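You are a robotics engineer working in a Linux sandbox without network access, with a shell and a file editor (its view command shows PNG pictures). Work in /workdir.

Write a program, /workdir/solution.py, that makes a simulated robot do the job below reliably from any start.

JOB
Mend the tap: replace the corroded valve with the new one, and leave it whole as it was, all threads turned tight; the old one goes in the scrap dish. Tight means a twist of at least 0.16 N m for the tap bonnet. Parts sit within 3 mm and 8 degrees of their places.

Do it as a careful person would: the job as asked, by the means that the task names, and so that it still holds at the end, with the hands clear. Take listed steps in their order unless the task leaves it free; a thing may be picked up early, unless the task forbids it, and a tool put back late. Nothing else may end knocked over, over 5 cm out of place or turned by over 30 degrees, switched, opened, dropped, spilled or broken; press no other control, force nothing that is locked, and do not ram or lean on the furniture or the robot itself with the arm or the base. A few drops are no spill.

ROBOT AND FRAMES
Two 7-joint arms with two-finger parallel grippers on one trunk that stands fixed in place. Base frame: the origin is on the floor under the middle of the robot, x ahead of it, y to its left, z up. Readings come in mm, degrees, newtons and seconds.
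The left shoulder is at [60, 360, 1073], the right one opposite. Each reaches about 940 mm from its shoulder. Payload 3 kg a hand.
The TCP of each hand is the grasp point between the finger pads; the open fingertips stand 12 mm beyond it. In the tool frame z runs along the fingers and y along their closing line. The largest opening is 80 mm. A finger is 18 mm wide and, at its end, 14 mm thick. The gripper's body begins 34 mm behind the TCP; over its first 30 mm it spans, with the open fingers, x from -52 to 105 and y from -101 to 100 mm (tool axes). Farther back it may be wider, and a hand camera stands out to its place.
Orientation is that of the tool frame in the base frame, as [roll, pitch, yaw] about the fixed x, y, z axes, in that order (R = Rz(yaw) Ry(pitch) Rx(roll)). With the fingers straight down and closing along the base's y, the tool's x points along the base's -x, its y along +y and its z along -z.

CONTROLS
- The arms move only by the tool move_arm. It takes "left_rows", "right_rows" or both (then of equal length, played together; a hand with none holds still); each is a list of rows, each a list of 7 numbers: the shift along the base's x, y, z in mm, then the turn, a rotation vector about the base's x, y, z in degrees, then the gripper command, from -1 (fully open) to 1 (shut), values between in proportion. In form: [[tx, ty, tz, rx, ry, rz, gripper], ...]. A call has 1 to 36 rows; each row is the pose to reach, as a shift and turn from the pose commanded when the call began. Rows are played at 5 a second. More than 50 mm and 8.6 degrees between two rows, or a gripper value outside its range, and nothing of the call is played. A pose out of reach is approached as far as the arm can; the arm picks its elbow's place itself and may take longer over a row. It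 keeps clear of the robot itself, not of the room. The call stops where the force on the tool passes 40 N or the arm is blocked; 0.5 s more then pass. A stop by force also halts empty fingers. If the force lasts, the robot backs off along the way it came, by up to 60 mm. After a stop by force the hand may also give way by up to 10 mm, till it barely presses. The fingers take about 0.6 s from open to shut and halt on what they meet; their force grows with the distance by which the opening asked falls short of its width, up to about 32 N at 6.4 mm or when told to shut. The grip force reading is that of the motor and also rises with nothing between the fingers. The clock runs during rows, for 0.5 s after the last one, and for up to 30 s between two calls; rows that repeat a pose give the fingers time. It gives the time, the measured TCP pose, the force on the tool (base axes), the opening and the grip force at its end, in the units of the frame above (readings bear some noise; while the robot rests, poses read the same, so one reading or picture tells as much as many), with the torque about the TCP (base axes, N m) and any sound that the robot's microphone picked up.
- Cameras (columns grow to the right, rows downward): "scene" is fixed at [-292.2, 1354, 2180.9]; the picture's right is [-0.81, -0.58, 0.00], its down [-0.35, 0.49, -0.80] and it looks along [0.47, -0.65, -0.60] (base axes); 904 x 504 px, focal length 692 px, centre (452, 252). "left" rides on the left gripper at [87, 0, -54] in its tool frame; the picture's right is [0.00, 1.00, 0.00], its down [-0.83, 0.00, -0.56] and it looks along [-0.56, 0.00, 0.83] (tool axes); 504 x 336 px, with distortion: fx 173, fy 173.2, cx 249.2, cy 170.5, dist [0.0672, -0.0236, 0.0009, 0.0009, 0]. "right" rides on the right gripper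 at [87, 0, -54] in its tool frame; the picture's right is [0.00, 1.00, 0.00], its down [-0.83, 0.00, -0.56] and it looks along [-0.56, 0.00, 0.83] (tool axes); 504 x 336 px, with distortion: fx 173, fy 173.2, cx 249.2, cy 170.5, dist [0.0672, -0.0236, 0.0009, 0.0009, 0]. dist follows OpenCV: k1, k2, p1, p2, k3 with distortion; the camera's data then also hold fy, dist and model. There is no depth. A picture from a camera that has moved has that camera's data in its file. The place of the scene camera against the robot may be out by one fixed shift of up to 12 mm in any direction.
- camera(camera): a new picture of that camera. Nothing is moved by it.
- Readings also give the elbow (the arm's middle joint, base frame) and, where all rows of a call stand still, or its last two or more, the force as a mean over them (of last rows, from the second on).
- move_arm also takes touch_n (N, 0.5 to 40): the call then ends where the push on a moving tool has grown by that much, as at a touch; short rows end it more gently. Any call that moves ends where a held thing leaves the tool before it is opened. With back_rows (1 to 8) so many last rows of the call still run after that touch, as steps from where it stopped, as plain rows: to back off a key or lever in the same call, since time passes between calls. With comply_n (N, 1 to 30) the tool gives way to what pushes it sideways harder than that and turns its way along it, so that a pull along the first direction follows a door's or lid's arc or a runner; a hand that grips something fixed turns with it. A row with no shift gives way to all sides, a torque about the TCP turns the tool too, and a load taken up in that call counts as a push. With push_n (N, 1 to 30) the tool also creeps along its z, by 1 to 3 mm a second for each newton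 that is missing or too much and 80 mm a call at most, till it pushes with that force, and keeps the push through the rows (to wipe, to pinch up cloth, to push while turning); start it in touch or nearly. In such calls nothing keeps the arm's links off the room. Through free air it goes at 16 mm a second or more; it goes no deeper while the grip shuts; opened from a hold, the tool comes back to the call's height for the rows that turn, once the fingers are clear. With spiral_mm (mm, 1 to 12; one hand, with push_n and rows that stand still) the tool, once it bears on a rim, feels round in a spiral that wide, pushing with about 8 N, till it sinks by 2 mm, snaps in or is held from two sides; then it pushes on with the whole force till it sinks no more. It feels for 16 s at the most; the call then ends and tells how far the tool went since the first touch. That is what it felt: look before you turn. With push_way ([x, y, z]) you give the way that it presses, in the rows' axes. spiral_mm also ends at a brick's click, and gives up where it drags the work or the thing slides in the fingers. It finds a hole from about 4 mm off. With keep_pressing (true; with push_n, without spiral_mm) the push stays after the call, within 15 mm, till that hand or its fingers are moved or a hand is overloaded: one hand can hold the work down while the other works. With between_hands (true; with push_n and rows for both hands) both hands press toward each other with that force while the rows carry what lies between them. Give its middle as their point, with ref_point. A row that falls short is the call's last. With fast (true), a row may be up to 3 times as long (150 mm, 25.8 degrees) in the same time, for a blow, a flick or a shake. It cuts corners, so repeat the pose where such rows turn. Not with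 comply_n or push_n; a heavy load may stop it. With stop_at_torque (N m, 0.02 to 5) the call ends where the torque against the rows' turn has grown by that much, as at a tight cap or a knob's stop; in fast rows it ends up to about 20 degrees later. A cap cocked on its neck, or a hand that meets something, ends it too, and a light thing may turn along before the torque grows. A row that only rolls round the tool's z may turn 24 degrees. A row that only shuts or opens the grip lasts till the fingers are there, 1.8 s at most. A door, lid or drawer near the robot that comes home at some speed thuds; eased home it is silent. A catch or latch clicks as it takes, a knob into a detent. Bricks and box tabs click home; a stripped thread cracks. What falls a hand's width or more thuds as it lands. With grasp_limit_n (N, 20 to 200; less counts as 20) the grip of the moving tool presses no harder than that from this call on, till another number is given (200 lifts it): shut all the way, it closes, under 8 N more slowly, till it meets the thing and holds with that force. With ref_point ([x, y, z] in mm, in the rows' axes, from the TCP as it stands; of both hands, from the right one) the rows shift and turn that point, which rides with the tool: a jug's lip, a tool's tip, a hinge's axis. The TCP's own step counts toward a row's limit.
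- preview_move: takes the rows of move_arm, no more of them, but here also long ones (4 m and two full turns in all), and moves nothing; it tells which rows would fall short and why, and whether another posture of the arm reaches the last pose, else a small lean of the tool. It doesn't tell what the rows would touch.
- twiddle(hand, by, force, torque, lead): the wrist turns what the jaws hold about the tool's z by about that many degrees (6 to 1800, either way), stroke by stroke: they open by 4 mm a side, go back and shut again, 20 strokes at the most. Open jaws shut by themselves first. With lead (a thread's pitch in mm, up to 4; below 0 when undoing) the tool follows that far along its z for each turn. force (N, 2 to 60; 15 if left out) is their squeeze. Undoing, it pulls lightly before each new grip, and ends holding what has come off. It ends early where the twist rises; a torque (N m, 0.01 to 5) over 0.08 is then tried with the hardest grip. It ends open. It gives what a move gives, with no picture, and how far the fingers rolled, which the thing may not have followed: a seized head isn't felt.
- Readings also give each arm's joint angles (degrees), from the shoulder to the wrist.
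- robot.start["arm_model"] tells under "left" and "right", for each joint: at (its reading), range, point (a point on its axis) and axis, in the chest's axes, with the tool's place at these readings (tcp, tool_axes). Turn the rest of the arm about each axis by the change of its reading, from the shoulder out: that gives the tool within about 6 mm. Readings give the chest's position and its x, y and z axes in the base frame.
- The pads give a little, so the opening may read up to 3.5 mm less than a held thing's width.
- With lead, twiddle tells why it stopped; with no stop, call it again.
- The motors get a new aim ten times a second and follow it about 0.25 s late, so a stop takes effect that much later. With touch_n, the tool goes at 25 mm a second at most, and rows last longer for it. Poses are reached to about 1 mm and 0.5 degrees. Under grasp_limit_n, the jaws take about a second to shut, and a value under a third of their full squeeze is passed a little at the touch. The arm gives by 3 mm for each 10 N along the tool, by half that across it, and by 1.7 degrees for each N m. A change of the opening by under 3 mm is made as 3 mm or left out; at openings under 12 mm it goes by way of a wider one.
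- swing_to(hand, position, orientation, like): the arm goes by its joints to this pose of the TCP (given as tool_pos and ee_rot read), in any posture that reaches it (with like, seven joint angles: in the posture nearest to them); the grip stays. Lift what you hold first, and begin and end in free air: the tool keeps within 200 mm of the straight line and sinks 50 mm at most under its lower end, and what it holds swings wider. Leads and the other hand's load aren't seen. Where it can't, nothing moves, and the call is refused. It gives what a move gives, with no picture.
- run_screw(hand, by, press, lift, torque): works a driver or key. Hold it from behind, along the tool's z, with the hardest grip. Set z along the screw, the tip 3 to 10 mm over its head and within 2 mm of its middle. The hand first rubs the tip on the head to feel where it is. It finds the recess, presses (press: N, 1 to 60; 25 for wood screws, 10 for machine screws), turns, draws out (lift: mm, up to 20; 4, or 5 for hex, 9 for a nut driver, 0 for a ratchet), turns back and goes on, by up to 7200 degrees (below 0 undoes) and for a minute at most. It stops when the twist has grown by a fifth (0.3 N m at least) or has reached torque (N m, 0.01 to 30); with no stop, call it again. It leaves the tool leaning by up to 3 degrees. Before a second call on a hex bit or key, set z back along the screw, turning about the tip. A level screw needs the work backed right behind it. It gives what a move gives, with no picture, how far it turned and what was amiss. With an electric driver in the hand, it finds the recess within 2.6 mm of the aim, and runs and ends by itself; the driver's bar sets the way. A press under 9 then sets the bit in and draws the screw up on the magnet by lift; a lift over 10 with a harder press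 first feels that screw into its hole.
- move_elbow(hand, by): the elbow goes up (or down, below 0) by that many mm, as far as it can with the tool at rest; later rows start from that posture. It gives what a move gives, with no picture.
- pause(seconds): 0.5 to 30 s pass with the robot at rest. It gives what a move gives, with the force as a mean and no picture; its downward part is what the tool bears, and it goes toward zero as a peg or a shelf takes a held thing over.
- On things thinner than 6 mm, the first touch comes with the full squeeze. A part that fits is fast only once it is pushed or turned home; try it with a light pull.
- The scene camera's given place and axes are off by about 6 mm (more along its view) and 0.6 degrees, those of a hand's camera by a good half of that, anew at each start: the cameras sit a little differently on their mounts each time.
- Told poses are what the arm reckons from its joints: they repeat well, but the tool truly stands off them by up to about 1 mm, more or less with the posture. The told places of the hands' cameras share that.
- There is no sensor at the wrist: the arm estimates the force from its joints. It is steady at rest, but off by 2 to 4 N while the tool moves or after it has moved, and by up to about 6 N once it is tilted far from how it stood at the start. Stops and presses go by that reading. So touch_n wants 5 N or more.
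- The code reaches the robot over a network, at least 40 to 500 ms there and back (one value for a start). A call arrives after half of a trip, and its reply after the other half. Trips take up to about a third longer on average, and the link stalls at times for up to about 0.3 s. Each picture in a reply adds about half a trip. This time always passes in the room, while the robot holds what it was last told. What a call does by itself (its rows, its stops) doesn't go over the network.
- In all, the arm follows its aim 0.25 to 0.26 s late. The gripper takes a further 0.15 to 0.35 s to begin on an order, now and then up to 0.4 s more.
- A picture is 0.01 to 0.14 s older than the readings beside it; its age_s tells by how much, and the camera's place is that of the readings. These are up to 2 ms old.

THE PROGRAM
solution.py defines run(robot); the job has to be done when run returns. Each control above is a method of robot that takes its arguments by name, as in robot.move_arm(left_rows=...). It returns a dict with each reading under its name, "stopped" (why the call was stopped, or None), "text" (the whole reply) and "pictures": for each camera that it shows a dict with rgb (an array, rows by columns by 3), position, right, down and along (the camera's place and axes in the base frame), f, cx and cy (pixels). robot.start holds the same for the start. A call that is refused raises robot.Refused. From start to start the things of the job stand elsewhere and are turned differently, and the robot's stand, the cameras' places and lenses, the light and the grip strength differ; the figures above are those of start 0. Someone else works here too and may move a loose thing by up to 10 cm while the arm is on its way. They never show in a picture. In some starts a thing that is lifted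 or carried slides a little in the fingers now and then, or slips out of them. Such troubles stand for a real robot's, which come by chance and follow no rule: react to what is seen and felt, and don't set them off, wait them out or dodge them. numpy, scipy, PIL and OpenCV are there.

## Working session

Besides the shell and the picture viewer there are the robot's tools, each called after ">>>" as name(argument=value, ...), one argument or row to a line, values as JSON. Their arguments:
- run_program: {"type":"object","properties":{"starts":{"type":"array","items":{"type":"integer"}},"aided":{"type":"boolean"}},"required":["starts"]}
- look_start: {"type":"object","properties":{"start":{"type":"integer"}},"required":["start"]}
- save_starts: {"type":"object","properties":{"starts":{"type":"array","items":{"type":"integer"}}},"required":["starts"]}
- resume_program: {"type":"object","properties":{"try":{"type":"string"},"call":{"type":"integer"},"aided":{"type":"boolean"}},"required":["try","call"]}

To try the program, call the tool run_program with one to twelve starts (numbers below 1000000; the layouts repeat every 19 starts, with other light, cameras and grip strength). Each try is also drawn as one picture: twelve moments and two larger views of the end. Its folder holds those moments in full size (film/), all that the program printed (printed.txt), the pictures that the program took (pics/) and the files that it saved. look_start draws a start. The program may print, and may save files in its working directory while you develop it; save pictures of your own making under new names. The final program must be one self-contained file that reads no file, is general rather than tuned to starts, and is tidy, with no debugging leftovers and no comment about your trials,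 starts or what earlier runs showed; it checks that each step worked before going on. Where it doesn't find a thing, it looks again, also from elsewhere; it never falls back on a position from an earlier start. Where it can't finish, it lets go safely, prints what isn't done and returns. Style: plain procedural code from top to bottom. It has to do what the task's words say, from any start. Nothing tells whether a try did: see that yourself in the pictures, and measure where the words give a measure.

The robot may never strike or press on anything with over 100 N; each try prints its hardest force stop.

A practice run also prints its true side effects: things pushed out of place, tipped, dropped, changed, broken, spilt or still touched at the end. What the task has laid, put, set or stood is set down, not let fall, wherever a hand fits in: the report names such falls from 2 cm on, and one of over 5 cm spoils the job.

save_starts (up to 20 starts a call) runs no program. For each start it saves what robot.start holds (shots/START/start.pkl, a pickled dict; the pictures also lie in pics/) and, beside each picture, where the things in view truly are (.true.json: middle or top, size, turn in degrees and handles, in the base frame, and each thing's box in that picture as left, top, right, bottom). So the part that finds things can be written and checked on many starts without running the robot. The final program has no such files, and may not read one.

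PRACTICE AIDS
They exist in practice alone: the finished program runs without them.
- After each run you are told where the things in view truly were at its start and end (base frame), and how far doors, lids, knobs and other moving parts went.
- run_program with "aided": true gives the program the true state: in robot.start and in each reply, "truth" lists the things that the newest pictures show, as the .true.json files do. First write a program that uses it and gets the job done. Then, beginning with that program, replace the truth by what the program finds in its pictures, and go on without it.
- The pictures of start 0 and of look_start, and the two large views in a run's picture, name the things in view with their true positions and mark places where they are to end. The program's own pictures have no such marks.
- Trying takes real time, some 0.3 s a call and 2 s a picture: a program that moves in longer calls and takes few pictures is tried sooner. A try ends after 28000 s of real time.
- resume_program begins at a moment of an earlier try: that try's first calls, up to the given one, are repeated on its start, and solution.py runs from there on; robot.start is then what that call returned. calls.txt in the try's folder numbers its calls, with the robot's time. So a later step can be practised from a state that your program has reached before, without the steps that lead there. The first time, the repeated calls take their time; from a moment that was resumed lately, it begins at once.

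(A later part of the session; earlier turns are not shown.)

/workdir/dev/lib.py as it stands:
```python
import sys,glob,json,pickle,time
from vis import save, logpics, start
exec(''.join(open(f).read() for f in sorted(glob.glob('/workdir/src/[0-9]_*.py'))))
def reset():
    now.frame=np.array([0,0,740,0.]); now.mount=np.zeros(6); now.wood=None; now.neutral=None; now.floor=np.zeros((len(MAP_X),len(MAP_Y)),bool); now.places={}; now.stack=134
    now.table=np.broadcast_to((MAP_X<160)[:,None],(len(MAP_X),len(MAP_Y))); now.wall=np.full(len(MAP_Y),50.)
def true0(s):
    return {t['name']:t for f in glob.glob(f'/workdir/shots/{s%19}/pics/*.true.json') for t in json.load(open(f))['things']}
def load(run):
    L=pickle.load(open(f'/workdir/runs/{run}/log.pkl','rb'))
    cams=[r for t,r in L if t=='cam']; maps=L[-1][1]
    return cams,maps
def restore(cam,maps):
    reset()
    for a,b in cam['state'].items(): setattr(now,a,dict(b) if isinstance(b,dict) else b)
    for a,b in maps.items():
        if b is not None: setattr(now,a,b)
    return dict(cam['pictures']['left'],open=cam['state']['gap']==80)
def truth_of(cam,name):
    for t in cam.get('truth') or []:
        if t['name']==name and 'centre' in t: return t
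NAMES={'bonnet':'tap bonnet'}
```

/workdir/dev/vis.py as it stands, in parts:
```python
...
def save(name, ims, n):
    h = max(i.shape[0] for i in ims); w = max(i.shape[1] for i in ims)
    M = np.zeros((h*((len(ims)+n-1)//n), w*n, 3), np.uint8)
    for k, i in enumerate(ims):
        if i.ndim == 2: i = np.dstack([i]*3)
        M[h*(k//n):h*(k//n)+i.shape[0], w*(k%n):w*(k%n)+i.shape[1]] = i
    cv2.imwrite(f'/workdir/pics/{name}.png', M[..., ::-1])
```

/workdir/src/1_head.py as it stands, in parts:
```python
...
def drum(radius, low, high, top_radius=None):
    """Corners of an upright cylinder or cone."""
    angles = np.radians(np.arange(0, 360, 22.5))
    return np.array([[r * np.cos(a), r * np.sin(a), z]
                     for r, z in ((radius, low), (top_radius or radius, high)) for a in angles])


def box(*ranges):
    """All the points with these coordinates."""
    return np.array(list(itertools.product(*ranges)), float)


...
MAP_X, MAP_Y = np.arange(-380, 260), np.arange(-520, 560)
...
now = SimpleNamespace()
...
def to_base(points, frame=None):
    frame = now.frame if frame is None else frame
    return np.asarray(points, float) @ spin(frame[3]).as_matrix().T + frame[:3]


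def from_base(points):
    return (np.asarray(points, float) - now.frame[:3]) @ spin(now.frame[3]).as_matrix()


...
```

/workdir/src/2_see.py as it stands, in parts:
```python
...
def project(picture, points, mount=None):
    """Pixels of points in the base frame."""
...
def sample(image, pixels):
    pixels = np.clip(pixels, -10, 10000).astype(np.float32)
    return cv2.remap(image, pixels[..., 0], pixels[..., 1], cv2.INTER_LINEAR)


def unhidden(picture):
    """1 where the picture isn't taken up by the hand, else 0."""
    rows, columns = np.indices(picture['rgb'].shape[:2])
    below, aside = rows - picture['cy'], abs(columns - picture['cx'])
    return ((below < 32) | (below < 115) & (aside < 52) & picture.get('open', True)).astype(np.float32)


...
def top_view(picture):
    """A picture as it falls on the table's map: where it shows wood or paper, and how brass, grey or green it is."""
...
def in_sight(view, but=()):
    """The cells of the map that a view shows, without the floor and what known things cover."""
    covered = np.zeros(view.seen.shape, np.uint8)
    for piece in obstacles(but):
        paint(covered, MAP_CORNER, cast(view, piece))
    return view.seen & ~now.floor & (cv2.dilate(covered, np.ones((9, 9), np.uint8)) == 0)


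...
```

>>> run_program(
  starts=[101,102,103,104,105,106,107,108,109,110,111,112],
  aided=true,
)

```text
start 101: the program ran to its end; ended at 482 s after 316 calls; force stops 0; side effects: none; picture: runs/020_start101/film.png
truly, at the start (base frame, mm): new valve middle [605.0, 56.0, 762.0], turned -168.0 degrees; tap bonnet middle [730.0, 140.0, 842.0], turned -90.0 degrees; scrap top [684.0, -120.0, 744.0], turned -63.0 degrees; scrap dish middle [684.0, -120.0, 751.0], turned -63.0 degrees; tap leaflet middle [883.0, 17.0, 873.0], turned -85.0 degrees
truly, at the end (base frame, mm): new valve middle [730.0, 140.0, 820.0], turned 146.0 degrees; guide bush middle [730.0, 139.0, 820.0], turned -90.0 degrees; tap bonnet middle [730.0, 140.0, 842.0], turned 90.0 degrees; corroded valve middle [685.0, -120.0, 766.0], turned -105.0 degrees; scrap top [684.0, -120.0, 744.0], turned -63.0 degrees; tap leaflet middle [883.0, 17.0, 873.0], turned -85.0 degrees; scrap dish middle [684.0, -120.0, 751.0], turned -63.0 degrees; siphon leaflet middle [921.0, 490.0, 873.0], turned 90.0 degrees
The tap is mended.

start 102: the program ran to its end; ended at 184 s after 121 calls; force stops 0; side effects: none; picture: runs/020_start102/film.png
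truly, at the start (base frame, mm): new valve middle [535.0, 99.0, 762.0], turned -25.0 degrees; tap bonnet middle [680.0, 140.0, 842.0], turned -90.0 degrees; scrap top [647.0, -111.0, 744.0], turned -171.0 degrees; scrap dish middle [647.0, -111.0, 751.0], turned -171.0 degrees; tap leaflet middle [863.0, 10.0, 873.0], turned -91.0 degrees
truly, at the end (base frame, mm): new valve middle [535.0, 99.0, 762.0], turned -25.0 degrees; guide bush middle [660.0, 359.0, 749.0], turned -90.0 degrees; tap bonnet middle [580.0, 240.0, 772.0], turned -90.0 degrees; corroded valve middle [680.0, 161.0, 817.0], turned 67.0 degrees; scrap top [647.0, -111.0, 744.0], turned -171.0 degrees; tap leaflet middle [863.0, 10.0, 873.0], turned -91.0 degrees; scrap dish middle [647.0, -111.0, 751.0], turned -171.0 degrees; siphon leaflet middle [871.0, 490.0, 873.0], turned 90.0 degrees
Stopped: the corroded valve slipped out of the fingers. Not done: put the corroded valve in the dish; put in the new valve; put back the guide bush; put on the bonnet; screw the bonnet tight.

start 103: the program ran to its end; ended at 502 s after 320 calls; force stops 0; side effects: none; picture: runs/020_start103/film.png
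truly, at the start (base frame, mm): new valve middle [671.0, 29.0, 762.0], turned -166.0 degrees; tap bonnet middle [730.0, 140.0, 842.0], turned -90.0 degrees; scrap top [715.0, -75.0, 744.0], turned -44.0 degrees; scrap dish middle [715.0, -75.0, 751.0], turned -44.0 degrees
truly, at the end (base frame, mm): new valve middle [731.0, 140.0, 820.0], turned -61.0 degrees; guide bush middle [730.0, 141.0, 820.0], turned -86.0 degrees; tap bonnet middle [730.0, 140.0, 842.0], turned -91.0 degrees; corroded valve middle [715.0, -73.0, 766.0], turned -105.0 degrees; scrap top [715.0, -75.0, 744.0], turned -44.0 degrees; tap leaflet middle [947.0, 8.0, 873.0], turned -91.0 degrees; scrap dish middle [715.0, -75.0, 751.0], turned -44.0 degrees; siphon leaflet middle [921.0, 490.0, 873.0], turned 90.0 degrees
The tap is mended.

start 104: the program ran to its end; ended at 454 s after 299 calls; force stops 0; side effects: none; picture: runs/020_start104/film.png
truly, at the start (base frame, mm): new valve middle [600.0, 52.0, 762.0], turned -92.0 degrees; tap bonnet middle [730.0, 140.0, 842.0], turned -90.0 degrees; scrap top [658.0, -116.0, 744.0], turned 177.0 degrees; scrap dish middle [658.0, -116.0, 751.0], turned 177.0 degrees; tap leaflet middle [880.0, -36.0, 873.0], turned -90.0 degrees
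truly, at the end (base frame, mm): new valve middle [730.0, 140.0, 820.0], turned -92.0 degrees; guide bush middle [730.0, 139.0, 820.0], turned -129.0 degrees; tap bonnet middle [730.0, 140.0, 842.0], turned -91.0 degrees; corroded valve middle [658.0, -117.0, 766.0], turned -118.0 degrees; scrap top [658.0, -116.0, 744.0], turned 177.0 degrees; tap leaflet middle [880.0, -36.0, 873.0], turned -90.0 degrees; scrap dish middle [658.0, -116.0, 751.0], turned 177.0 degrees; siphon leaflet middle [921.0, 490.0, 873.0], turned 90.0 degrees; square iron post middle [1120.0, 65.0, 813.0], turned 90.0 degrees
The tap is mended.

start 105: the program ran to its end; ended at 529 s after 324 calls; force stops 0; side effects: none; picture: runs/020_start105/film.png
truly, at the start (base frame, mm): new valve middle [733.0, 13.0, 762.0], turned 146.0 degrees; tap bonnet middle [680.0, 190.0, 842.0], turned -90.0 degrees; scrap top [710.0, -80.0, 744.0], turned -90.0 degrees; scrap dish middle [710.0, -80.0, 751.0], turned -90.0 degrees
truly, at the end (base frame, mm): new valve middle [680.0, 190.0, 820.0], turned -167.0 degrees; guide bush middle [681.0, 190.0, 820.0], turned -117.0 degrees; tap bonnet middle [680.0, 190.0, 842.0], turned -91.0 degrees; corroded valve middle [698.0, -80.0, 766.0], turned -90.0 degrees; scrap top [710.0, -80.0, 744.0], turned -90.0 degrees; tap leaflet middle [886.0, 58.0, 873.0], turned -93.0 degrees; scrap dish middle [710.0, -80.0, 751.0], turned -90.0 degrees; siphon leaflet middle [871.0, 540.0, 873.0], turned 90.0 degrees
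The tap is mended.

start 106: the program ran to its end; ended at 683 s after 364 calls; force stops 0; side effects: none; picture: runs/020_start106/film.png
truly, at the start (base frame, mm): new valve middle [661.0, -2.0, 762.0], turned 179.0 degrees; tap bonnet middle [730.0, 140.0, 842.0], turned -90.0 degrees; scrap top [760.0, -130.0, 744.0], turned -90.0 degrees; scrap dish middle [760.0, -130.0, 751.0], turned -90.0 degrees
truly, at the end (base frame, mm): new valve middle [730.0, 140.0, 820.0], turned -106.0 degrees; guide bush middle [730.0, 140.0, 820.0], turned -62.0 degrees; tap bonnet middle [730.0, 140.0, 842.0], turned -91.0 degrees; corroded valve middle [745.0, -131.0, 766.0], turned -90.0 degrees; scrap top [760.0, -130.0, 744.0], turned -90.0 degrees; tap leaflet middle [932.0, 42.0, 873.0], turned -89.0 degrees; scrap dish middle [760.0, -130.0, 751.0], turned -90.0 degrees; siphon leaflet middle [921.0, 490.0, 873.0], turned 90.0 degrees
Trying again: the fingers met something on the way to the bonnet.
The tap is mended.

start 107: the program ran to its end; ended at 470 s after 320 calls; force stops 0; side effects: none; picture: runs/020_start107/film.png
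truly, at the start (base frame, mm): new valve middle [636.0, -163.0, 762.0], turned -104.0 degrees; tap bonnet middle [630.0, 90.0, 842.0], turned -90.0 degrees; scrap top [508.0, 5.0, 744.0], turned 125.0 degrees; scrap dish middle [508.0, 5.0, 751.0], turned 125.0 degrees; tap leaflet middle [815.0, -51.0, 873.0], turned -100.0 degrees
truly, at the end (base frame, mm): new valve middle [630.0, 90.0, 820.0], turned -89.0 degrees; guide bush middle [631.0, 90.0, 820.0], turned -90.0 degrees; tap bonnet middle [630.0, 90.0, 842.0], turned -91.0 degrees; corroded valve middle [508.0, 7.0, 766.0], turned -105.0 degrees; scrap top [508.0, 4.0, 744.0], turned 125.0 degrees; tap leaflet middle [815.0, -51.0, 873.0], turned -100.0 degrees; scrap dish middle [508.0, 4.0, 751.0], turned 125.0 degrees; siphon leaflet middle [821.0, 440.0, 873.0], turned 90.0 degrees
The tap is mended.

start 108: the program ran to its end; ended at 577 s after 357 calls; force stops 0; side effects: none; picture: runs/020_start108/film.png
truly, at the start (base frame, mm): new valve middle [784.0, 18.0, 762.0], turned -134.0 degrees; tap bonnet middle [730.0, 140.0, 842.0], turned -90.0 degrees; scrap top [760.0, -130.0, 744.0], turned -90.0 degrees; scrap dish middle [760.0, -130.0, 751.0], turned -90.0 degrees
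truly, at the end (base frame, mm): new valve middle [730.0, 139.0, 820.0], turned -119.0 degrees; guide bush middle [731.0, 140.0, 820.0], turned -91.0 degrees; tap bonnet middle [730.0, 140.0, 842.0], turned 89.0 degrees; corroded valve middle [746.0, -129.0, 766.0], turned -82.0 degrees; scrap top [760.0, -130.0, 744.0], turned -90.0 degrees; tap leaflet middle [932.0, 25.0, 873.0], turned -91.0 degrees; scrap dish middle [760.0, -130.0, 751.0], turned -90.0 degrees; siphon leaflet middle [921.0, 490.0, 873.0], turned 90.0 degrees
The tap is mended.

start 109: the program ran to its end; ended at 407 s after 296 calls; force stops 0; side effects: none; picture: runs/020_start109/film.png
truly, at the start (base frame, mm): new valve middle [537.0, -85.0, 762.0], turned 64.0 degrees; tap bonnet middle [680.0, 90.0, 842.0], turned -90.0 degrees; scrap top [686.0, -96.0, 744.0], turned 148.0 degrees; scrap dish middle [686.0, -96.0, 751.0], turned 148.0 degrees; tap leaflet middle [881.0, -48.0, 873.0], turned -89.0 degrees
truly, at the end (base frame, mm): new valve middle [680.0, 90.0, 820.0], turned 64.0 degrees; guide bush middle [655.0, 319.0, 749.0], turned -90.0 degrees; tap bonnet middle [593.0, 235.0, 772.0], turned -92.0 degrees; corroded valve middle [680.0, -109.0, 766.0], turned -90.0 degrees; scrap top [686.0, -96.0, 744.0], turned 148.0 degrees; siphon leaflet middle [871.0, 440.0, 873.0], turned 90.0 degrees
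Trying again: the fingers met something on the way to the guide bush.
Trying again: the jaws did not close on the guide bush.
Trying again: the jaws did not close on the guide bush.
Trying again: the fingers met something on the way to the guide bush.
Stopped: the jaws did not close on the guide bush. Not done: put back the guide bush; put on the bonnet; screw the bonnet tight.

start 110: the program ran to its end; ended at 455 s after 294 calls; force stops 0; side effects: none; picture: runs/020_start110/film.png
truly, at the start (base frame, mm): new valve middle [607.0, -42.0, 762.0], turned 121.0 degrees; tap bonnet middle [680.0, 240.0, 842.0], turned -90.0 degrees; scrap top [710.0, -30.0, 744.0], turned -90.0 degrees
truly, at the end (base frame, mm): new valve middle [680.0, 240.0, 820.0], turned 121.0 degrees; guide bush middle [681.0, 240.0, 820.0], turned -90.0 degrees; tap bonnet middle [680.0, 240.0, 842.0], turned -91.0 degrees; corroded valve middle [700.0, -30.0, 766.0], turned -90.0 degrees; scrap top [710.0, -30.0, 744.0], turned -90.0 degrees; tap leaflet middle [898.0, 92.0, 873.0], turned -91.0 degrees; scrap dish middle [710.0, -30.0, 751.0], turned -90.0 degrees; siphon leaflet middle [871.0, 590.0, 873.0], turned 90.0 degrees
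The tap is mended.

start 111: the program ran to its end; ended at 584 s after 428 calls; force stops 0; side effects: none; picture: runs/020_start111/film.png
truly, at the start (base frame, mm): new valve middle [644.0, 26.0, 762.0], turned 169.0 degrees; tap bonnet middle [730.0, 90.0, 842.0], turned -90.0 degrees; scrap top [600.0, -75.0, 744.0], turned 96.0 degrees; scrap dish middle [600.0, -75.0, 751.0], turned 96.0 degrees; tap leaflet middle [911.0, -92.0, 873.0], turned -91.0 degrees
truly, at the end (base frame, mm): new valve middle [730.0, 90.0, 820.0], turned 167.0 degrees; guide bush middle [730.0, 90.0, 820.0], turned -90.0 degrees; tap bonnet middle [730.0, 90.0, 842.0], turned -91.0 degrees; corroded valve middle [600.0, -75.0, 766.0], turned -105.0 degrees; scrap top [600.0, -75.0, 744.0], turned 96.0 degrees; tap leaflet middle [911.0, -92.0, 873.0], turned -91.0 degrees; scrap dish middle [600.0, -75.0, 751.0], turned 96.0 degrees; siphon leaflet middle [921.0, 440.0, 873.0], turned 90.0 degrees
Trying again: the jaws did not close on the guide bush.
Trying again: the jaws did not close on the guide bush.
The tap is mended.

start 112: the program ran to its end; ended at 517 s after 338 calls; force stops 0; side effects: none; picture: runs/020_start112/film.png
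truly, at the start (base frame, mm): new valve middle [802.0, 59.0, 762.0], turned 56.0 degrees; tap bonnet middle [730.0, 140.0, 842.0], turned -90.0 degrees; scrap top [664.0, -22.0, 744.0], turned 58.0 degrees; scrap dish middle [664.0, -22.0, 751.0], turned 58.0 degrees; tap leaflet middle [939.0, 12.0, 873.0], turned -91.0 degrees
truly, at the end (base frame, mm): new valve middle [730.0, 140.0, 820.0], turned 55.0 degrees; guide bush middle [731.0, 140.0, 820.0], turned -89.0 degrees; tap bonnet middle [730.0, 140.0, 842.0], turned -91.0 degrees; corroded valve middle [665.0, -21.0, 766.0], turned -105.0 degrees; scrap top [664.0, -22.0, 744.0], turned 58.0 degrees; tap leaflet middle [939.0, 12.0, 873.0], turned -91.0 degrees; scrap dish middle [664.0, -22.0, 751.0], turned 58.0 degrees; siphon leaflet middle [921.0, 490.0, 873.0], turned 90.0 degrees
Trying again: the jaws did not close on the bonnet.
The tap is mended.
```

```bash
cd /workdir; cat > dev/tr.sh <<'EOF'
#!/bin/sh
# tr.sh run from to : trace between two times
awk -v a=$2 -v b=$3 '$1>=a && $1<=b' /workdir/runs/$1/trace.txt | grep -v -E "< (choose|look_over)|> look_over" | sed -E 's/ +/ /g; s/stopped in row ([0-9]+) \(left hand\): the force on the tool changed.*/TOUCH/; s/ e\[[^]]*\]//; s/ T-?[0-9.]+//' | cut -c1-${4:-170}
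EOF
chmod +x dev/tr.sh; dev/tr.sh 020_start102 172 190 330; echo; grep -h -E "^ *[0-9.]+ +! grip" runs/020_*/trace.txt -H | cut -c1-120
```

```text
 172.1 #112 [-20.8 220.2 128.0 0.0 0.1] g47.0 F[2.2 -0.7 -0.1] 
 173.9 #113 [-0.2 0.0 128.4 -0.2 20.0] g47.0 F[1.7 1.1 -1.3] 
 175.1 #114 [-0.4 -0.4 128.1 -0.3 20.0] g28.1 F[0.8 0.5 -0.4] 
 177.4 #115 [-0.5 -0.5 98.2 -0.3 20.0] g28.1 F[3.0 1.0 -1.0] 
 178.4 #116 [-0.5 -0.5 97.7 -0.3 20.0] g28.1 F[3.3 0.9 -1.1] 
 179.7 #117 [-0.5 -0.4 97.8 -0.3 20.0] g8.1 F[3.4 1.1 -1.0] 
 179.7 > locate scrap dish
 181.1 #119 [-0.3 0.2 149.6 -0.3 20.0] e g0.0 F[2.8 1.2 -2.2] stopped in row 3 (left hand): the held thing left the tool; stopped in row 3 (left hand): the held thing left the tool; the commanded pose is now the measured one
 181.1 ! look_over Mishap('the corroded valve slipped out of the fingers')
 181.1 ! locate Mishap('the corroded valve slipped out of the fingers')
 181.1 ! scrap_old_valve Mishap('the corroded valve slipped out of the fingers')
 182.8 #120 [-0.1 0.1 149.7 -0.3 20.0] g79.7 F[2.8 1.1 -2.4] 
 184.2 #121 [-0.7 0.7 249.7 -0.3 20.0] g79.7 F[1.6 1.0 -0.7] 

runs/020_start106/trace.txt: 433.7     ! grip Mishap('the fingers met something on the way to the bonnet')
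runs/020_start109/trace.txt: 296.0     ! grip Mishap('the fingers met something on the way to the guide bush')
runs/020_start109/trace.txt: 325.1     ! grip Mishap('the jaws did not close on the guide bush')
runs/020_start109/trace.txt: 354.5     ! grip Mishap('the jaws did not close on the guide bush')
runs/020_start109/trace.txt: 381.9     ! grip Mishap('the fingers met something on the way to the guide bush')
runs/020_start109/trace.txt: 403.7     ! grip Mishap('the jaws did not close on the guide bush')
runs/020_start111/trace.txt: 304.4     ! grip Mishap('the jaws did not close on the guide bush')
runs/020_start111/trace.txt: 340.8     ! grip Mishap('the jaws did not close on the guide bush')
runs/020_start112/trace.txt: 340.2     ! grip Mishap('the jaws did not close on the bonnet')
```

View /workdir/runs/020_start102/film.png

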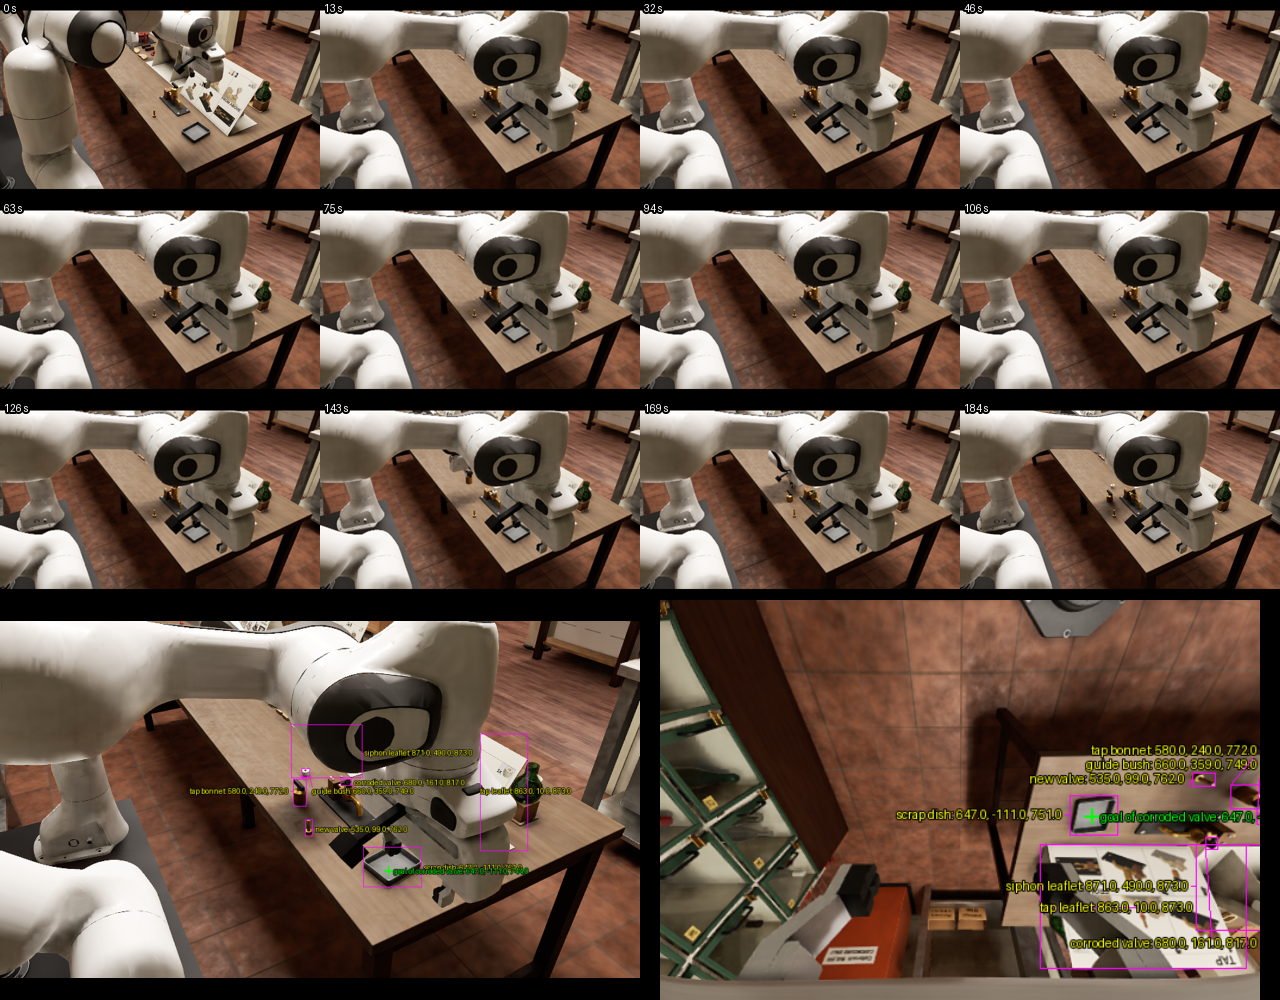

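```bash
cd /workdir && dev/tr.sh 020_start109 280 326 200; echo; dev/tr.sh 020_start106 422 446 200
```

```text
 280.8 #198 [-19.9 219.5 94.1 -50.1 -0.1] g80.1 F[-0.9 1.0 -0.5] 
 280.8 #199 CAM16 new valve [-0.1 -0.8 80.3] y63 t0; guide bush [-19.1 219.3 9.3] y-90 t0; tap bonnet [-99.7 79.7 32.3] y-90 t0; scrap dish [5.0 -186.8 11.3] y147 t0
 280.8 < find guide bush (view) = (0.68 [-172.4 55.3 0.0 0.0]) (0.0s)
 280.8 < find guide bush (view view) = (0.36 [-71.9 120.2 0.0 0.0]) (0.0s)
 284.5 #201 [-172.8 55.2 94.2 40.1 0.3] g80.1 F[1.1 2.3 0.4] 
 285.6 #202 [-172.5 55.3 94.3 39.8 0.2] g80.1 F[1.1 2.6 0.1] 
 285.6 #203 CAM17 new valve [-0.1 -0.8 80.3] y63 t0; guide bush [-19.1 219.3 9.3] y-90 t0; tap bonnet [-86.4 144.6 32.3] y-92 t0; scrap dish [5.0 -186.8 11.3] y147 t0
 285.6 < find guide bush (view) = (0.70 [-11.0 194.3 0.0 0.0]) (0.0s)
 285.6 < find guide bush (view view) = (0.60 [-10.2 195.2 0.0 0.0]) (0.1s)
 285.6 < locate = [-10.2 195.2 0.0 0.0] (0.6s)
 285.6 > centre guide bush [-10.2 195.2 22.5 -135.0 0.0] [-10.2 195.2 22.5 -45.0 0.0]
 285.6 > grip guide bush [-10.2 195.2 22.5 -135.0 0.0] 50
 291.3 #205 [-9.7 195.9 93.4 -135.4 0.0] g80.1 F[-0.8 -0.2 1.3] 
 292.4 #206 [-10.4 195.2 52.6 -135.1 0.0] g80.1 F[0.8 -0.4 0.7] 
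 293.6 #207 [-10.5 195.2 52.6 -135.1 0.0] g49.9 F[0.8 -0.3 0.3] 
 296.0 #208 [-9.7 195.3 30.9 -135.1 0.0] e g49.9 F[0.2 0.7 1.5] TOUCH
 296.0 ! grip Mishap('the fingers met something on the way to the guide bush')
 296.0 ! centre Mishap('the fingers met something on the way to the guide bush')
 296.0 ! fetch Mishap('the fingers met something on the way to the guide bush')
 296.0 ! fit Mishap('the fingers met something on the way to the guide bush')
 297.2 #209 [-10.4 195.9 30.8 -135.1 0.0] g73.9 F[-0.2 0.1 2.3] 
 298.3 #210 [-10.6 195.4 70.6 -135.1 0.0] g73.9 F[-0.8 -0.6 -0.6] 
 298.3 > fit guide bush
 298.3 > fetch guide bush
 298.3 > locate guide bush
 299.4 #211 [-10.5 195.5 70.7 -135.1 0.0] g80.1 F[-0.9 -0.6 -0.4] 
 300.5 #213 [-11.3 195.4 93.1 -135.1 0.0] g80.1 F[-1.1 -0.2 0.3] 
 302.8 #214 [-10.1 195.3 94.4 10.3 0.1] g80.1 F[-0.4 0.1 -0.5] 
 303.8 #215 [-10.1 195.3 94.4 9.8 0.1] g80.1 F[-0.5 0.0 -0.4] 
 303.8 #216 CAM18 new valve [-0.1 -0.8 80.3] y63 t0; guide bush [-21.1 224.3 9.3] y-89 t0; tap bonnet [-86.4 144.6 32.3] y-92 t0; scrap dish [5.0 -186.8 11.3] y147 t0
 303.8 < find guide bush (view) = (0.82 [-21.4 224.4 0.0 0.0]) (0.0s)
 306.6 #218 [-21.4 224.4 93.5 -50.0 -0.0] g80.1 F[-0.2 -0.5 -0.1] 
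 307.7 #219 [-21.4 224.4 93.5 -50.0 -0.0] g80.1 F[-0.4 0.2 -0.5] 
 307.7 #220 CAM19 new valve [-0.1 -0.8 80.3] y63 t0; guide bush [-21.1 224.3 9.3] y-89 t0; tap bonnet [-86.4 144.6 32.3] y-92 t0; scrap dish [5.0 -186.8 11.3] y147 t0
 307.7 < find guide bush (view) = (0.66 [-173.4 62.3 0.0 0.0]) (0.0s)
 307.7 < find guide bush (view view) = (0.49 [-72.3 320.8 0.0 0.0]) (0.0s)
 311.4 #222 [-173.9 63.1 93.4 40.4 0.1] g80.1 F[-0.7 1.7 0.4] 
 312.4 #223 [-173.8 63.0 93.7 40.2 0.1] g80.1 F[-0.1 1.3 1.0] 
 312.4 #224 CAM20 new valve [-0.1 -0.8 80.3] y63 t0; guide bush [-21.1 224.3 9.3] y-89 t0; tap bonnet [-86.4 144.6 32.3] y-92 t0; scrap dish [5.0 -186.8 11.3] y147 t0
 312.4 < find guide bush (view) = (0.71 [-9.2 191.0 0.0 0.0]) (0.0s)
 312.4 < find guide bush (view view) = (0.61 [-9.2 190.5 0.0 0.0]) (0.1s)
 312.4 < locate = [-9.2 190.5 0.0 0.0] (0.5s)
 312.4 > centre guide bush [-9.2 190.5 22.5 -120.0 0.0] [-9.2 190.5 22.5 -30.0 0.0]
 312.4 > grip guide bush [-9.2 190.5 22.5 -120.0 0.0] 50
 317.7 #226 [-9.3 190.4 94.2 -120.1 0.1] g80.1 F[-1.0 -0.2 -0.7] 
 318.7 #227 [-9.3 190.3 53.1 -119.9 0.1] g80.1 F[-1.2 -0.2 1.5] 
 320.0 #228 [-9.4 190.6 52.4 -119.9 0.1] g49.9 F[-1.1 -0.4 0.3] 
 322.3 #229 [-9.6 190.8 22.4 -119.9 0.1] g49.9 F[-0.6 -1.0 -0.3] 
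 323.4 #230 [-9.5 190.7 22.6 -119.9 0.1] g49.9 F[-0.5 -0.9 -0.3] 
 325.1 #231 [-9.3 190.8 22.8 -119.9 0.2] g0.0 F[0.3 -0.2 0.1] 
 325.1 ! grip Mishap('the jaws did not close on the guide bush')
 325.1 ! centre Mishap('the jaws did not close on the guide bush')
 325.1 ! fetch Mishap('the jaws did not close on the guide bush')
 325.1 ! fit Mishap('the jaws did not close on the guide bush')

 423.1 #237 [-102.2 78.6 138.7 -50.0 0.1] g80.0 F[-0.4 0.3 -0.1] 
 424.6 #238 [-102.2 78.5 138.7 -49.8 0.1] g80.0 F[-0.3 0.4 0.1] 
 424.6 #239 CAM21 new valve [0.2 -0.2 79.7] y-106 t0; guide bush [0.2 -0.2 79.7] y-62 t0; tap bonnet [-99.7 79.9 31.7] y-90 t0; corroded valve [15.0 -271.2 25.7] y-90 t0; scrap dish [30.0 -270.2 10.7]
 424.6 < find bonnet (view) = (0.81 [-101.8 80.5 0.0 0.0]) (0.1s)
 424.6 < find bonnet (view view) = (0.82 [-101.8 79.5 0.0 0.0]) (0.1s)
 424.6 < locate = [-101.8 79.5 0.0 0.0] (0.4s)
 424.6 > centre bonnet [-101.8 79.5 58.0 0.0 0.0] [-101.8 79.5 58.0 -90.0 0.0]
 424.6 > grip bonnet [-101.8 79.5 58.0 0.0 0.0] 70 52
 428.5 #241 [-102.1 79.3 138.9 0.2 -0.1] g80.0 F[-0.5 -1.1 0.7] 
 429.9 #242 [-102.1 79.8 87.6 0.1 -0.1] g80.0 F[-0.4 1.0 1.9] 
 431.6 #243 [-102.2 79.7 87.6 -0.0 -0.1] g70.0 F[0.0 0.7 1.6] 
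 433.7 #244 [-101.9 79.0 75.6 -0.0 -0.1] e g70.0 F[-0.1 1.1 1.9] TOUCH
 433.7 ! grip Mishap('the fingers met something on the way to the bonnet')
 433.7 ! centre Mishap('the fingers met something on the way to the bonnet')
 433.7 ! fetch Mishap('the fingers met something on the way to the bonnet')
 433.7 ! fit Mishap('the fingers met something on the way to the bonnet')
 435.3 #245 [-101.9 79.0 75.5 -0.0 -0.1] g80.0 F[0.1 1.3 1.7] 
 436.8 #246 [-102.1 79.3 115.9 -0.0 -0.1] g80.0 F[-0.5 -1.0 -0.2] 
 436.8 > fit bonnet
 436.8 > fetch bonnet
 436.8 > locate bonnet
 438.7 #248 [-102.4 79.4 138.8 0.1 -0.1] g80.0 F[-0.2 1.5 0.2] 
 439.9 #249 [-102.2 79.5 138.8 10.1 -0.1] g80.0 F[-1.0 0.7 0.4] 
 441.3 #250 [-102.3 79.5 138.8 9.9 -0.1] g80.0 F[-1.0 0.8 0.5] 
 441.3 #251 CAM22 new valve [0.2 -0.2 79.7] y-106 t0; tap bonnet [-115.8 19.9 31.7] y-90 t0; corroded valve [15.0 -271.2 25.7] y-90 t0; scrap dish [30.0 -270.2 10.7] y-90 t0
 441.3 < find bonnet (view) = (0.86 [-117.9 20.6 0.0 0.0]) (0.0s)
 445.3 #253 [-117.7 20.3 139.0 -50.2 -0.0] g80.0 F[-1.1 0.1 -0.7] 
```

```bash
cd /workdir && dev/tr.sh 020_start111 290 305 200; echo; dev/tr.sh 020_start112 326 341 200
```

```text
 291.3 #217 [-16.2 225.8 93.5 -20.0 -0.2] g79.6 F[-0.2 0.4 -1.4] 
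 292.3 #218 [-16.4 225.7 93.7 -20.0 -0.1] g79.6 F[-0.1 0.3 -0.9] 
 292.3 #219 CAM17 new valve [-0.1 -0.3 79.7] y166 t0; guide bush [-18.8 219.7 8.7] y-90 t0; tap bonnet [-100.0 79.8 31.7] y-90 t0; scrap dish [-130.3 -165.2 10.7] y95 t0
 292.3 < find guide bush (view) = (0.83 [-19.1 219.9 0.0 0.0]) (0.0s)
 294.7 #221 [-19.6 219.3 94.0 -80.4 -0.1] g79.6 F[-0.2 0.0 0.9] 
 295.7 #222 [-19.6 219.7 93.8 -80.1 -0.1] g79.6 F[0.0 -0.4 1.0] 
 295.7 #223 CAM18 new valve [-0.1 -0.3 79.7] y166 t0; guide bush [-18.8 219.7 8.7] y-90 t0; tap bonnet [-100.0 79.8 31.7] y-90 t0; corroded valve [-130.3 -165.2 25.7] y-105 t0; scrap dish [-130.3 -165
 295.7 < find guide bush (view) = (0.64 [-53.9 41.5 0.0 0.0]) (0.0s)
 295.7 < find guide bush (view view) = (0.63 [-41.6 132.5 0.0 0.0]) (0.1s)
 295.7 < locate = [-41.6 132.5 0.0 0.0] (0.9s)
 295.7 < free_spot guide bush = [-20.0 220.0] (0.2s)
 295.7 > pick_up guide bush [-41.6 132.5 0.0 0.0] (0 10 -10 20 -20 30 -30)
 295.7 > grip guide bush [-41.6 132.5 22.5 -90.0 30.0] 44
 297.8 #227 [-41.7 132.8 93.7 -89.9 29.9] g79.6 F[-0.7 1.1 0.0] 
 298.7 #228 [-41.9 132.0 52.3 -89.8 30.1] g79.6 F[1.5 0.0 -1.4] 
 299.9 #229 [-41.9 131.9 52.3 -89.8 30.1] g44.5 F[1.7 0.1 -1.6] 
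 302.1 #230 [-41.6 132.8 22.4 -89.8 30.1] g44.5 F[0.5 0.2 -1.3] 
 303.1 #231 [-41.8 132.7 22.3 -89.8 30.1] g44.5 F[0.3 0.2 -1.2] 
 304.4 #232 [-41.8 132.7 22.4 -89.8 30.1] g0.0 F[0.4 0.1 -1.3] 
 304.4 ! grip Mishap('the jaws did not close on the guide bush')
 304.4 ! pick_up Mishap('the jaws did not close on the guide bush')
 304.4 ! fetch Mishap('the jaws did not close on the guide bush')
 304.4 ! fit Mishap('the jaws did not close on the guide bush')

 326.9 #229 [-100.0 79.8 138.4 10.2 0.2] g80.1 F[-0.7 0.2 0.6] 
 326.9 #230 CAM15 new valve [-0.2 -0.1 79.5] y55 t0; tap bonnet [-100.2 80.9 31.5] y-89 t0; corroded valve [-65.2 -161.1 25.5] y-104 t0; scrap dish [-66.2 -162.1 10.5] y58 t0
 326.9 < find bonnet (view) = (0.86 [-100.1 81.4 0.0 0.0]) (0.0s)
 329.6 #232 [-100.2 81.2 138.5 -50.3 -0.1] g80.1 F[-1.7 -0.1 0.9] 
 330.6 #233 [-100.2 81.4 138.7 -50.1 -0.0] g80.1 F[-1.5 -0.4 0.9] 
 330.6 #234 CAM16 new valve [-0.2 -0.1 79.5] y55 t0; guide bush [0.8 -0.1 79.5] y-88 t0; tap bonnet [-100.2 80.9 31.5] y-89 t0; scrap dish [-66.2 -162.1 10.5] y58 t0
 330.6 < find bonnet (view) = (0.85 [-100.2 82.6 181.0 0.0]) (0.0s)
 330.6 < find bonnet (view view) = (0.85 [-100.2 82.1 0.0 0.0]) (0.1s)
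 330.6 < locate = [-100.2 82.1 0.0 0.0] (0.3s)
 330.6 > centre bonnet [-100.2 82.1 58.0 0.0 0.0] [-100.2 82.1 58.0 -90.0 0.0]
 330.6 > grip bonnet [-100.2 82.1 58.0 0.0 0.0] 70 52
 333.2 #236 [-100.1 81.6 138.9 0.4 0.2] g80.1 F[-1.2 0.3 0.3] 
 334.2 #237 [-99.8 82.4 88.1 0.1 0.2] g80.1 F[-0.8 0.2 -0.5] 
 335.5 #238 [-100.3 82.3 87.8 0.1 0.1] g70.0 F[-0.8 0.0 -0.8] 
 337.7 #239 [-100.5 82.5 57.7 0.1 0.1] g70.0 F[-2.1 -0.4 1.1] 
 338.8 #240 [-100.5 82.4 57.9 0.1 0.2] g70.0 F[-2.1 -0.5 1.1] 
 340.2 #241 [-100.5 82.4 57.9 0.1 0.1] g0.0 F[-2.1 -0.3 1.1] 
 340.2 ! grip Mishap('the jaws did not close on the bonnet')
 340.2 ! centre Mishap('the jaws did not close on the bonnet')
 340.2 ! fetch Mishap('the jaws did not close on the bonnet')
 340.2 ! fit Mishap('the jaws did not close on the bonnet')
```

```bash
cd /workdir && cat > dev/u3.py <<'EOF'
from lib import *
ims=[]
for run,k in (('020_start109',16),('020_start109',17),('020_start111',18),('020_start111',17)):
    cams,maps=load(run); cam=cams[k]; p=restore(cam,maps); v=top_view(p)
    col=(np.dstack([v.brass,v.green,v.grey])*255*(in_sight(v)*.6+.4)[...,None]).astype(np.uint8)
    w=np.s_[130:500,480:900]
    ims.append([p['rgb'][:,40:460],col[w][::-1,::-1]])
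save('a',[i[0] for i in ims]+[i[1] for i in ims],4)
EOF
cd dev && python u3.py
```

```text
(no output)
```

View /workdir/pics/a.png

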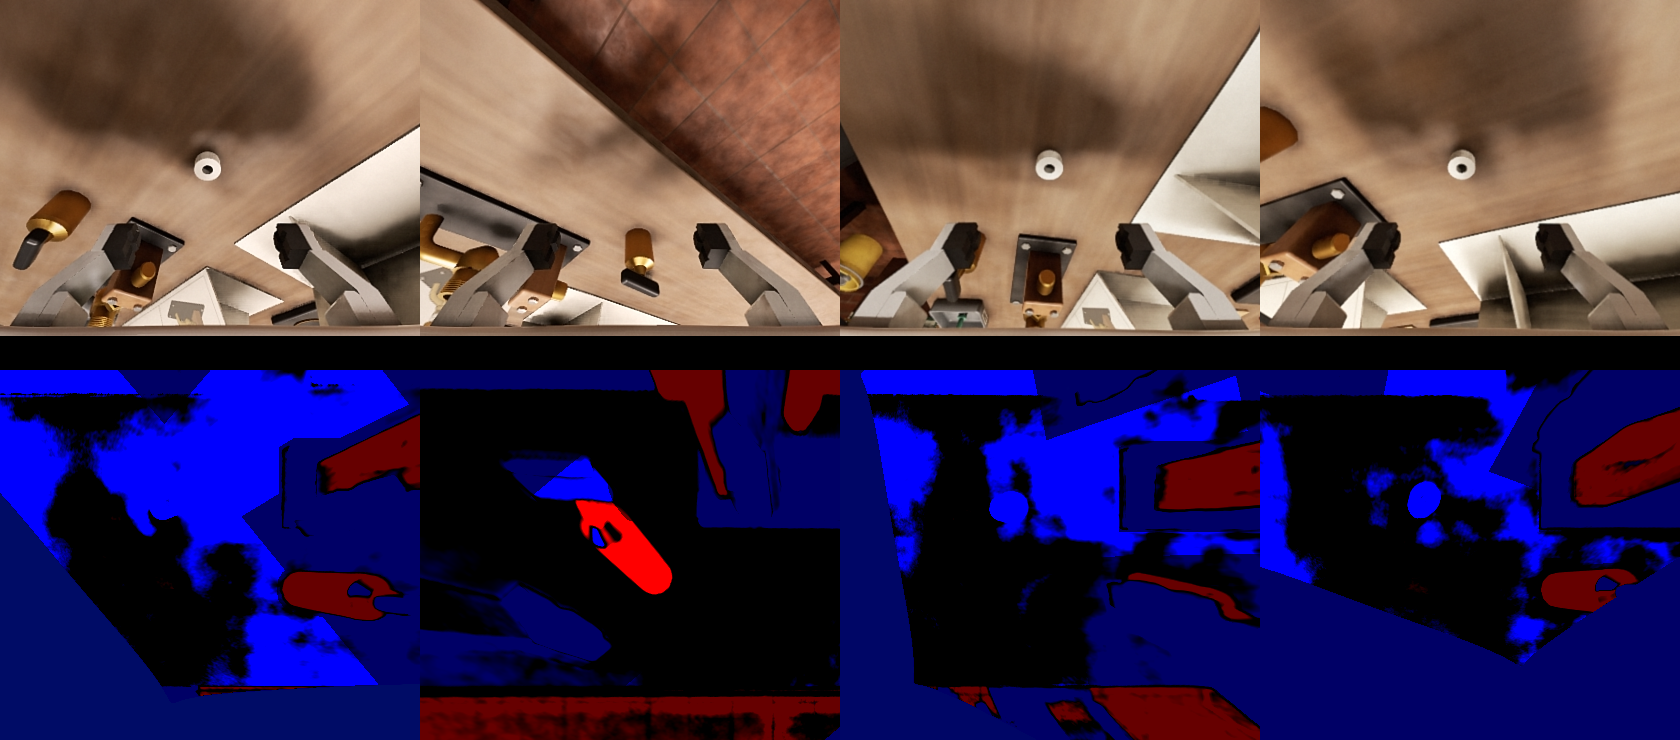

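```bash
cd /workdir && cat > dev/u4.py <<'EOF'
from lib import *
ims=[]
for s in (101,103,105,106,107,109,111,112):
    cams,maps=load(f'020_start{s}'); sc=np.zeros((260,270,3),np.uint8); out=[]
    def dot(L,w,c): sc[np.clip(200-w*150,0,259).astype(int),np.clip((L-3)*100,0,269).astype(int)]=c
    for k,cam in enumerate(cams):
        if cam['state']['wood'] is None: continue
        p=restore(cam,maps); logs=np.log(cv2.GaussianBlur(p['rgb'].astype(np.float32),(0,0),.7)+6)
        x,y,z=np.broadcast_arrays(MAP_X[:,None],MAP_Y,0); px=project(p,to_base(np.stack([x,y,z],-1)))
        for n in ('guide bush','tap bonnet','new valve','scrap dish'):
            t=truth_of(cam,n)
            if t and t['centre'][2]<780: c=from_base(t['centre']); now.places[{'tap bonnet':'bonnet'}.get(n,n)]=np.array([c[0],c[1],t['yaw']-now.frame[3]+90*(n=='tap bonnet'),0])
        v=top_view(p); m=in_sight(v)&now.table&(x<now.wall-20)&(now.inland>15)&(np.hypot(x-v.eye[0],y-v.eye[1])<300)&(abs(y)<330)
        if cam['state']['gap']!=80 or not m.any(): continue
        l=sample(logs,px)[m][::40]; dot(l[:,0],l[:,0]-l[:,2],(200,140,80))
        def pts(P,c):
            q=project(p,to_base(P))[None]; ok=sample(unhidden(p),q)[0]>.99; l=sample(logs,q)[0][ok]
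            out.append((l,c))
        t=truth_of(cam,'guide bush')
        if t and t['centre'][2]<780 and np.linalg.norm(from_base(t['centre'])-v.eye)<220:
            c=from_base(t['centre'])*[1,1,0]; pts(drum(8,19,19)+c,(255,255,255)); d=(v.eye-c)*[1,1,0]; d/=np.linalg.norm(d); pts(c+d*12+[[0,0,10],[0,0,12],[0,0,14]],(0,255,0))
        if v.eye[0]<0 and v.eye[2]>150 and abs(v.eye[1])<150: pts(box((-30,),np.arange(-60,30,10),(10,)),(80,120,255))
    for l,c in out:
        for dx in (0,.01): dot(l[:,0]+dx,l[:,0]-l[:,2],c)
    sc[200,::5]=255; sc[125,::5]=255; sc[50,::5]=255; sc[::5,100]=255; sc[::5,200]=255
    ims.append(sc)
save('a',ims,4)
EOF
cd dev && python u4.py
```

```text
(no output)
```

View /workdir/pics/a.png

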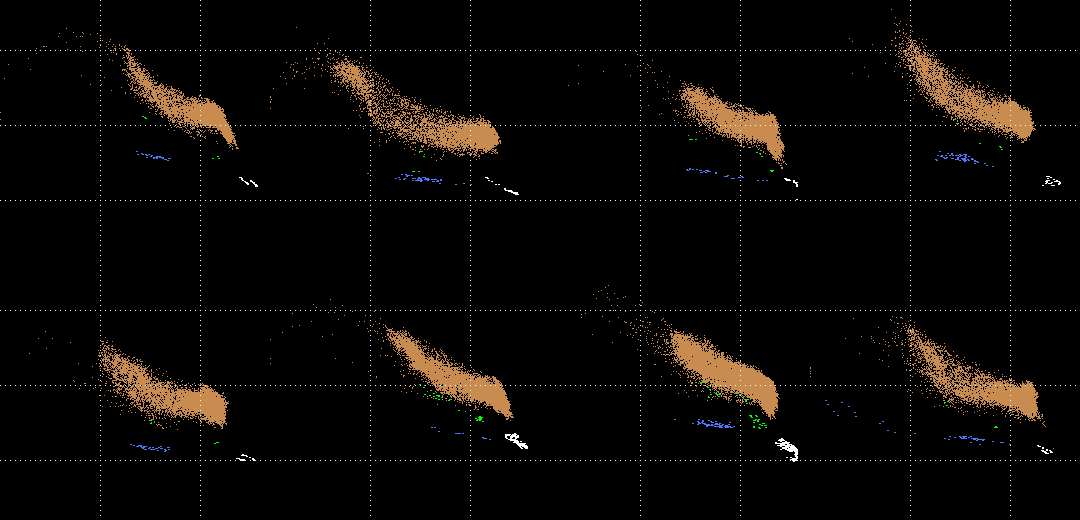

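```bash
cd /workdir && cat > dev/sm.py <<'EOF'
import sys,re,glob
for f in sorted(glob.glob(f'/workdir/runs/{sys.argv[1]}_*/trace.txt')):
    out=[]; stack=[]; cur=None
    for l in open(f):
        m=re.match(r' *([\d.]+) ( *)([>#<!])(.*)',l)
        if not m: continue
        t,d,k,r=float(m[1]),len(m[2]),m[3],m[4].strip()
        if k=='>':
            stack=stack[:d]+[r]; n=r.split()[0]
            if n in('set_down','put_in'): out.append(' %s:%s'%(n[:3],r.split()[1][:3]))
        elif k=='#' and 'stopped in row' in r and d and len(stack)>=d:
            n=stack[d-1].split()[0]; z=float(r.split('[')[1].split()[2])
            if n in('set_down','put_in'): out.append(' %.1f'%z)
            if 'screw' in n: out.append(' TQ yaw %s T%s'%(r.split('[')[1].split()[3],re.search(r' T(-?[\d.]+)',r)[1]))
            if 'left the tool' in r: out.append(' SLIP@%.0f'%t)
        elif k=='<' and r.startswith('feel_top'): out.append(' top%s'%r.split('=')[1].split()[0][:5])
        elif k=='!' and (not out or not out[-1].startswith(' !')): out.append(' !%.0f'%t)
    print(f.split('/')[-2][9:],''.join(out))
EOF
python dev/sm.py 020; grep -h -A3 "stop.*torque\|twist" runs/020_start101/trace.txt | head -5 | cut -c1-400
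```

```text
101  set:bon 58.2 set:gui 22.5 set:cor 43.7 put:new 112.5 113.4 93.4 top102.0 put:gui 100.5 top90.20 put:bon 134.6 top140.1 TQ yaw -90.9 T-0.01 top134.1
102  set:bon 58.5 set:gui 22.3 SLIP@181 !181
103  set:bon 58.3 set:gui 22.5 set:cor 44.2 set:new 36.0 put:new 93.9 top101.5 put:gui 100.5 top89.50 put:bon 133.9 top139.3 TQ yaw -91.9 T0.12 top133.3
104  set:bon 58.1 set:gui 22.7 set:cor 44.1 put:new 93.2 top101.7 put:gui 94.2 top89.80 put:bon 134.0 top139.9 TQ yaw -91.5 T0.22 top133.8
105  set:bon 58.5 set:gui 22.5 set:cor 44.1 set:new 35.6 put:new 94.0 top101.7 put:gui 93.7 top90.20 put:bon 134.5 top139.9 TQ yaw -92.3 T0.30 top134.0
106  set:bon 58.0 set:gui 22.6 set:cor 44.2 put:new 93.6 top101.4 put:gui 93.7 top89.60 !434 set:bon 61.8 put:bon 134.5 top139.6 TQ yaw -91.8 T0.03 top133.5
107  set:bon 58.0 set:gui 22.8 set:cor 44.2 set:new 36.1 put:new 93.7 top101.8 put:gui 93.4 top89.40 put:bon 134.5 top139.7 TQ yaw -91.2 T-0.03 top133.7
108  set:bon 58.2 set:gui 22.0 set:cor 44.2 set:new 35.7 put:new 94.1 top102.0 put:gui 93.3 top90.10 put:bon 135.2 top140.1 TQ yaw -91.2 T0.14 top133.9
109  set:bon 58.1 set:gui 22.3 set:cor 44.1 put:new 93.6 top102.0 !296
110  set:bon 65.6 set:gui 22.6 set:cor 44.0 put:new 93.8 top101.7 put:gui 93.8 top89.80 put:bon 134.5 top139.7 TQ yaw -90.7 T-0.19 top133.8
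111  set:bon 58.5 set:gui 22.0 set:cor 44.1 set:new 36.6 put:new 93.7 top102.0 !304 put:gui 93.3 top90.00 put:bon 134.6 top140.2 TQ yaw -91.4 T0.23 top134.2
112  set:bon 58.4 set:gui 22.4 set:cor 44.0 set:new 39.5 put:new 94.2 top102.0 put:gui 93.3 top89.90 !340 put:bon 134.3 top140.0 TQ yaw -92.1 T0.27 top133.7
 468.4  #306 [-0.2 -0.0 128.5 -90.9 -0.0] e g11.8 F[1.8 -2.7 0.8] T-0.01 stopped in row 22 (left hand): the torque grew by the amount stopped in row 22 (left hand): the torque grew by the amount asked; the commanded pose is now the measured one
 468.4  > let_go bonnet
 469.6   #307 [-0.0 0.1 128.1 -90.9 -0.0] e[-0.0 0.1 -0.3] g35.7 F[1.0 -3.4 -0.7] T-0.11  
 470.4   #308 [-0.0 0.5 157.5 -90.8 0.0] e[-0.0 0.5 -0.9] g35.7 F[-1.2 -3.6 -2.1] T-0.02  
```

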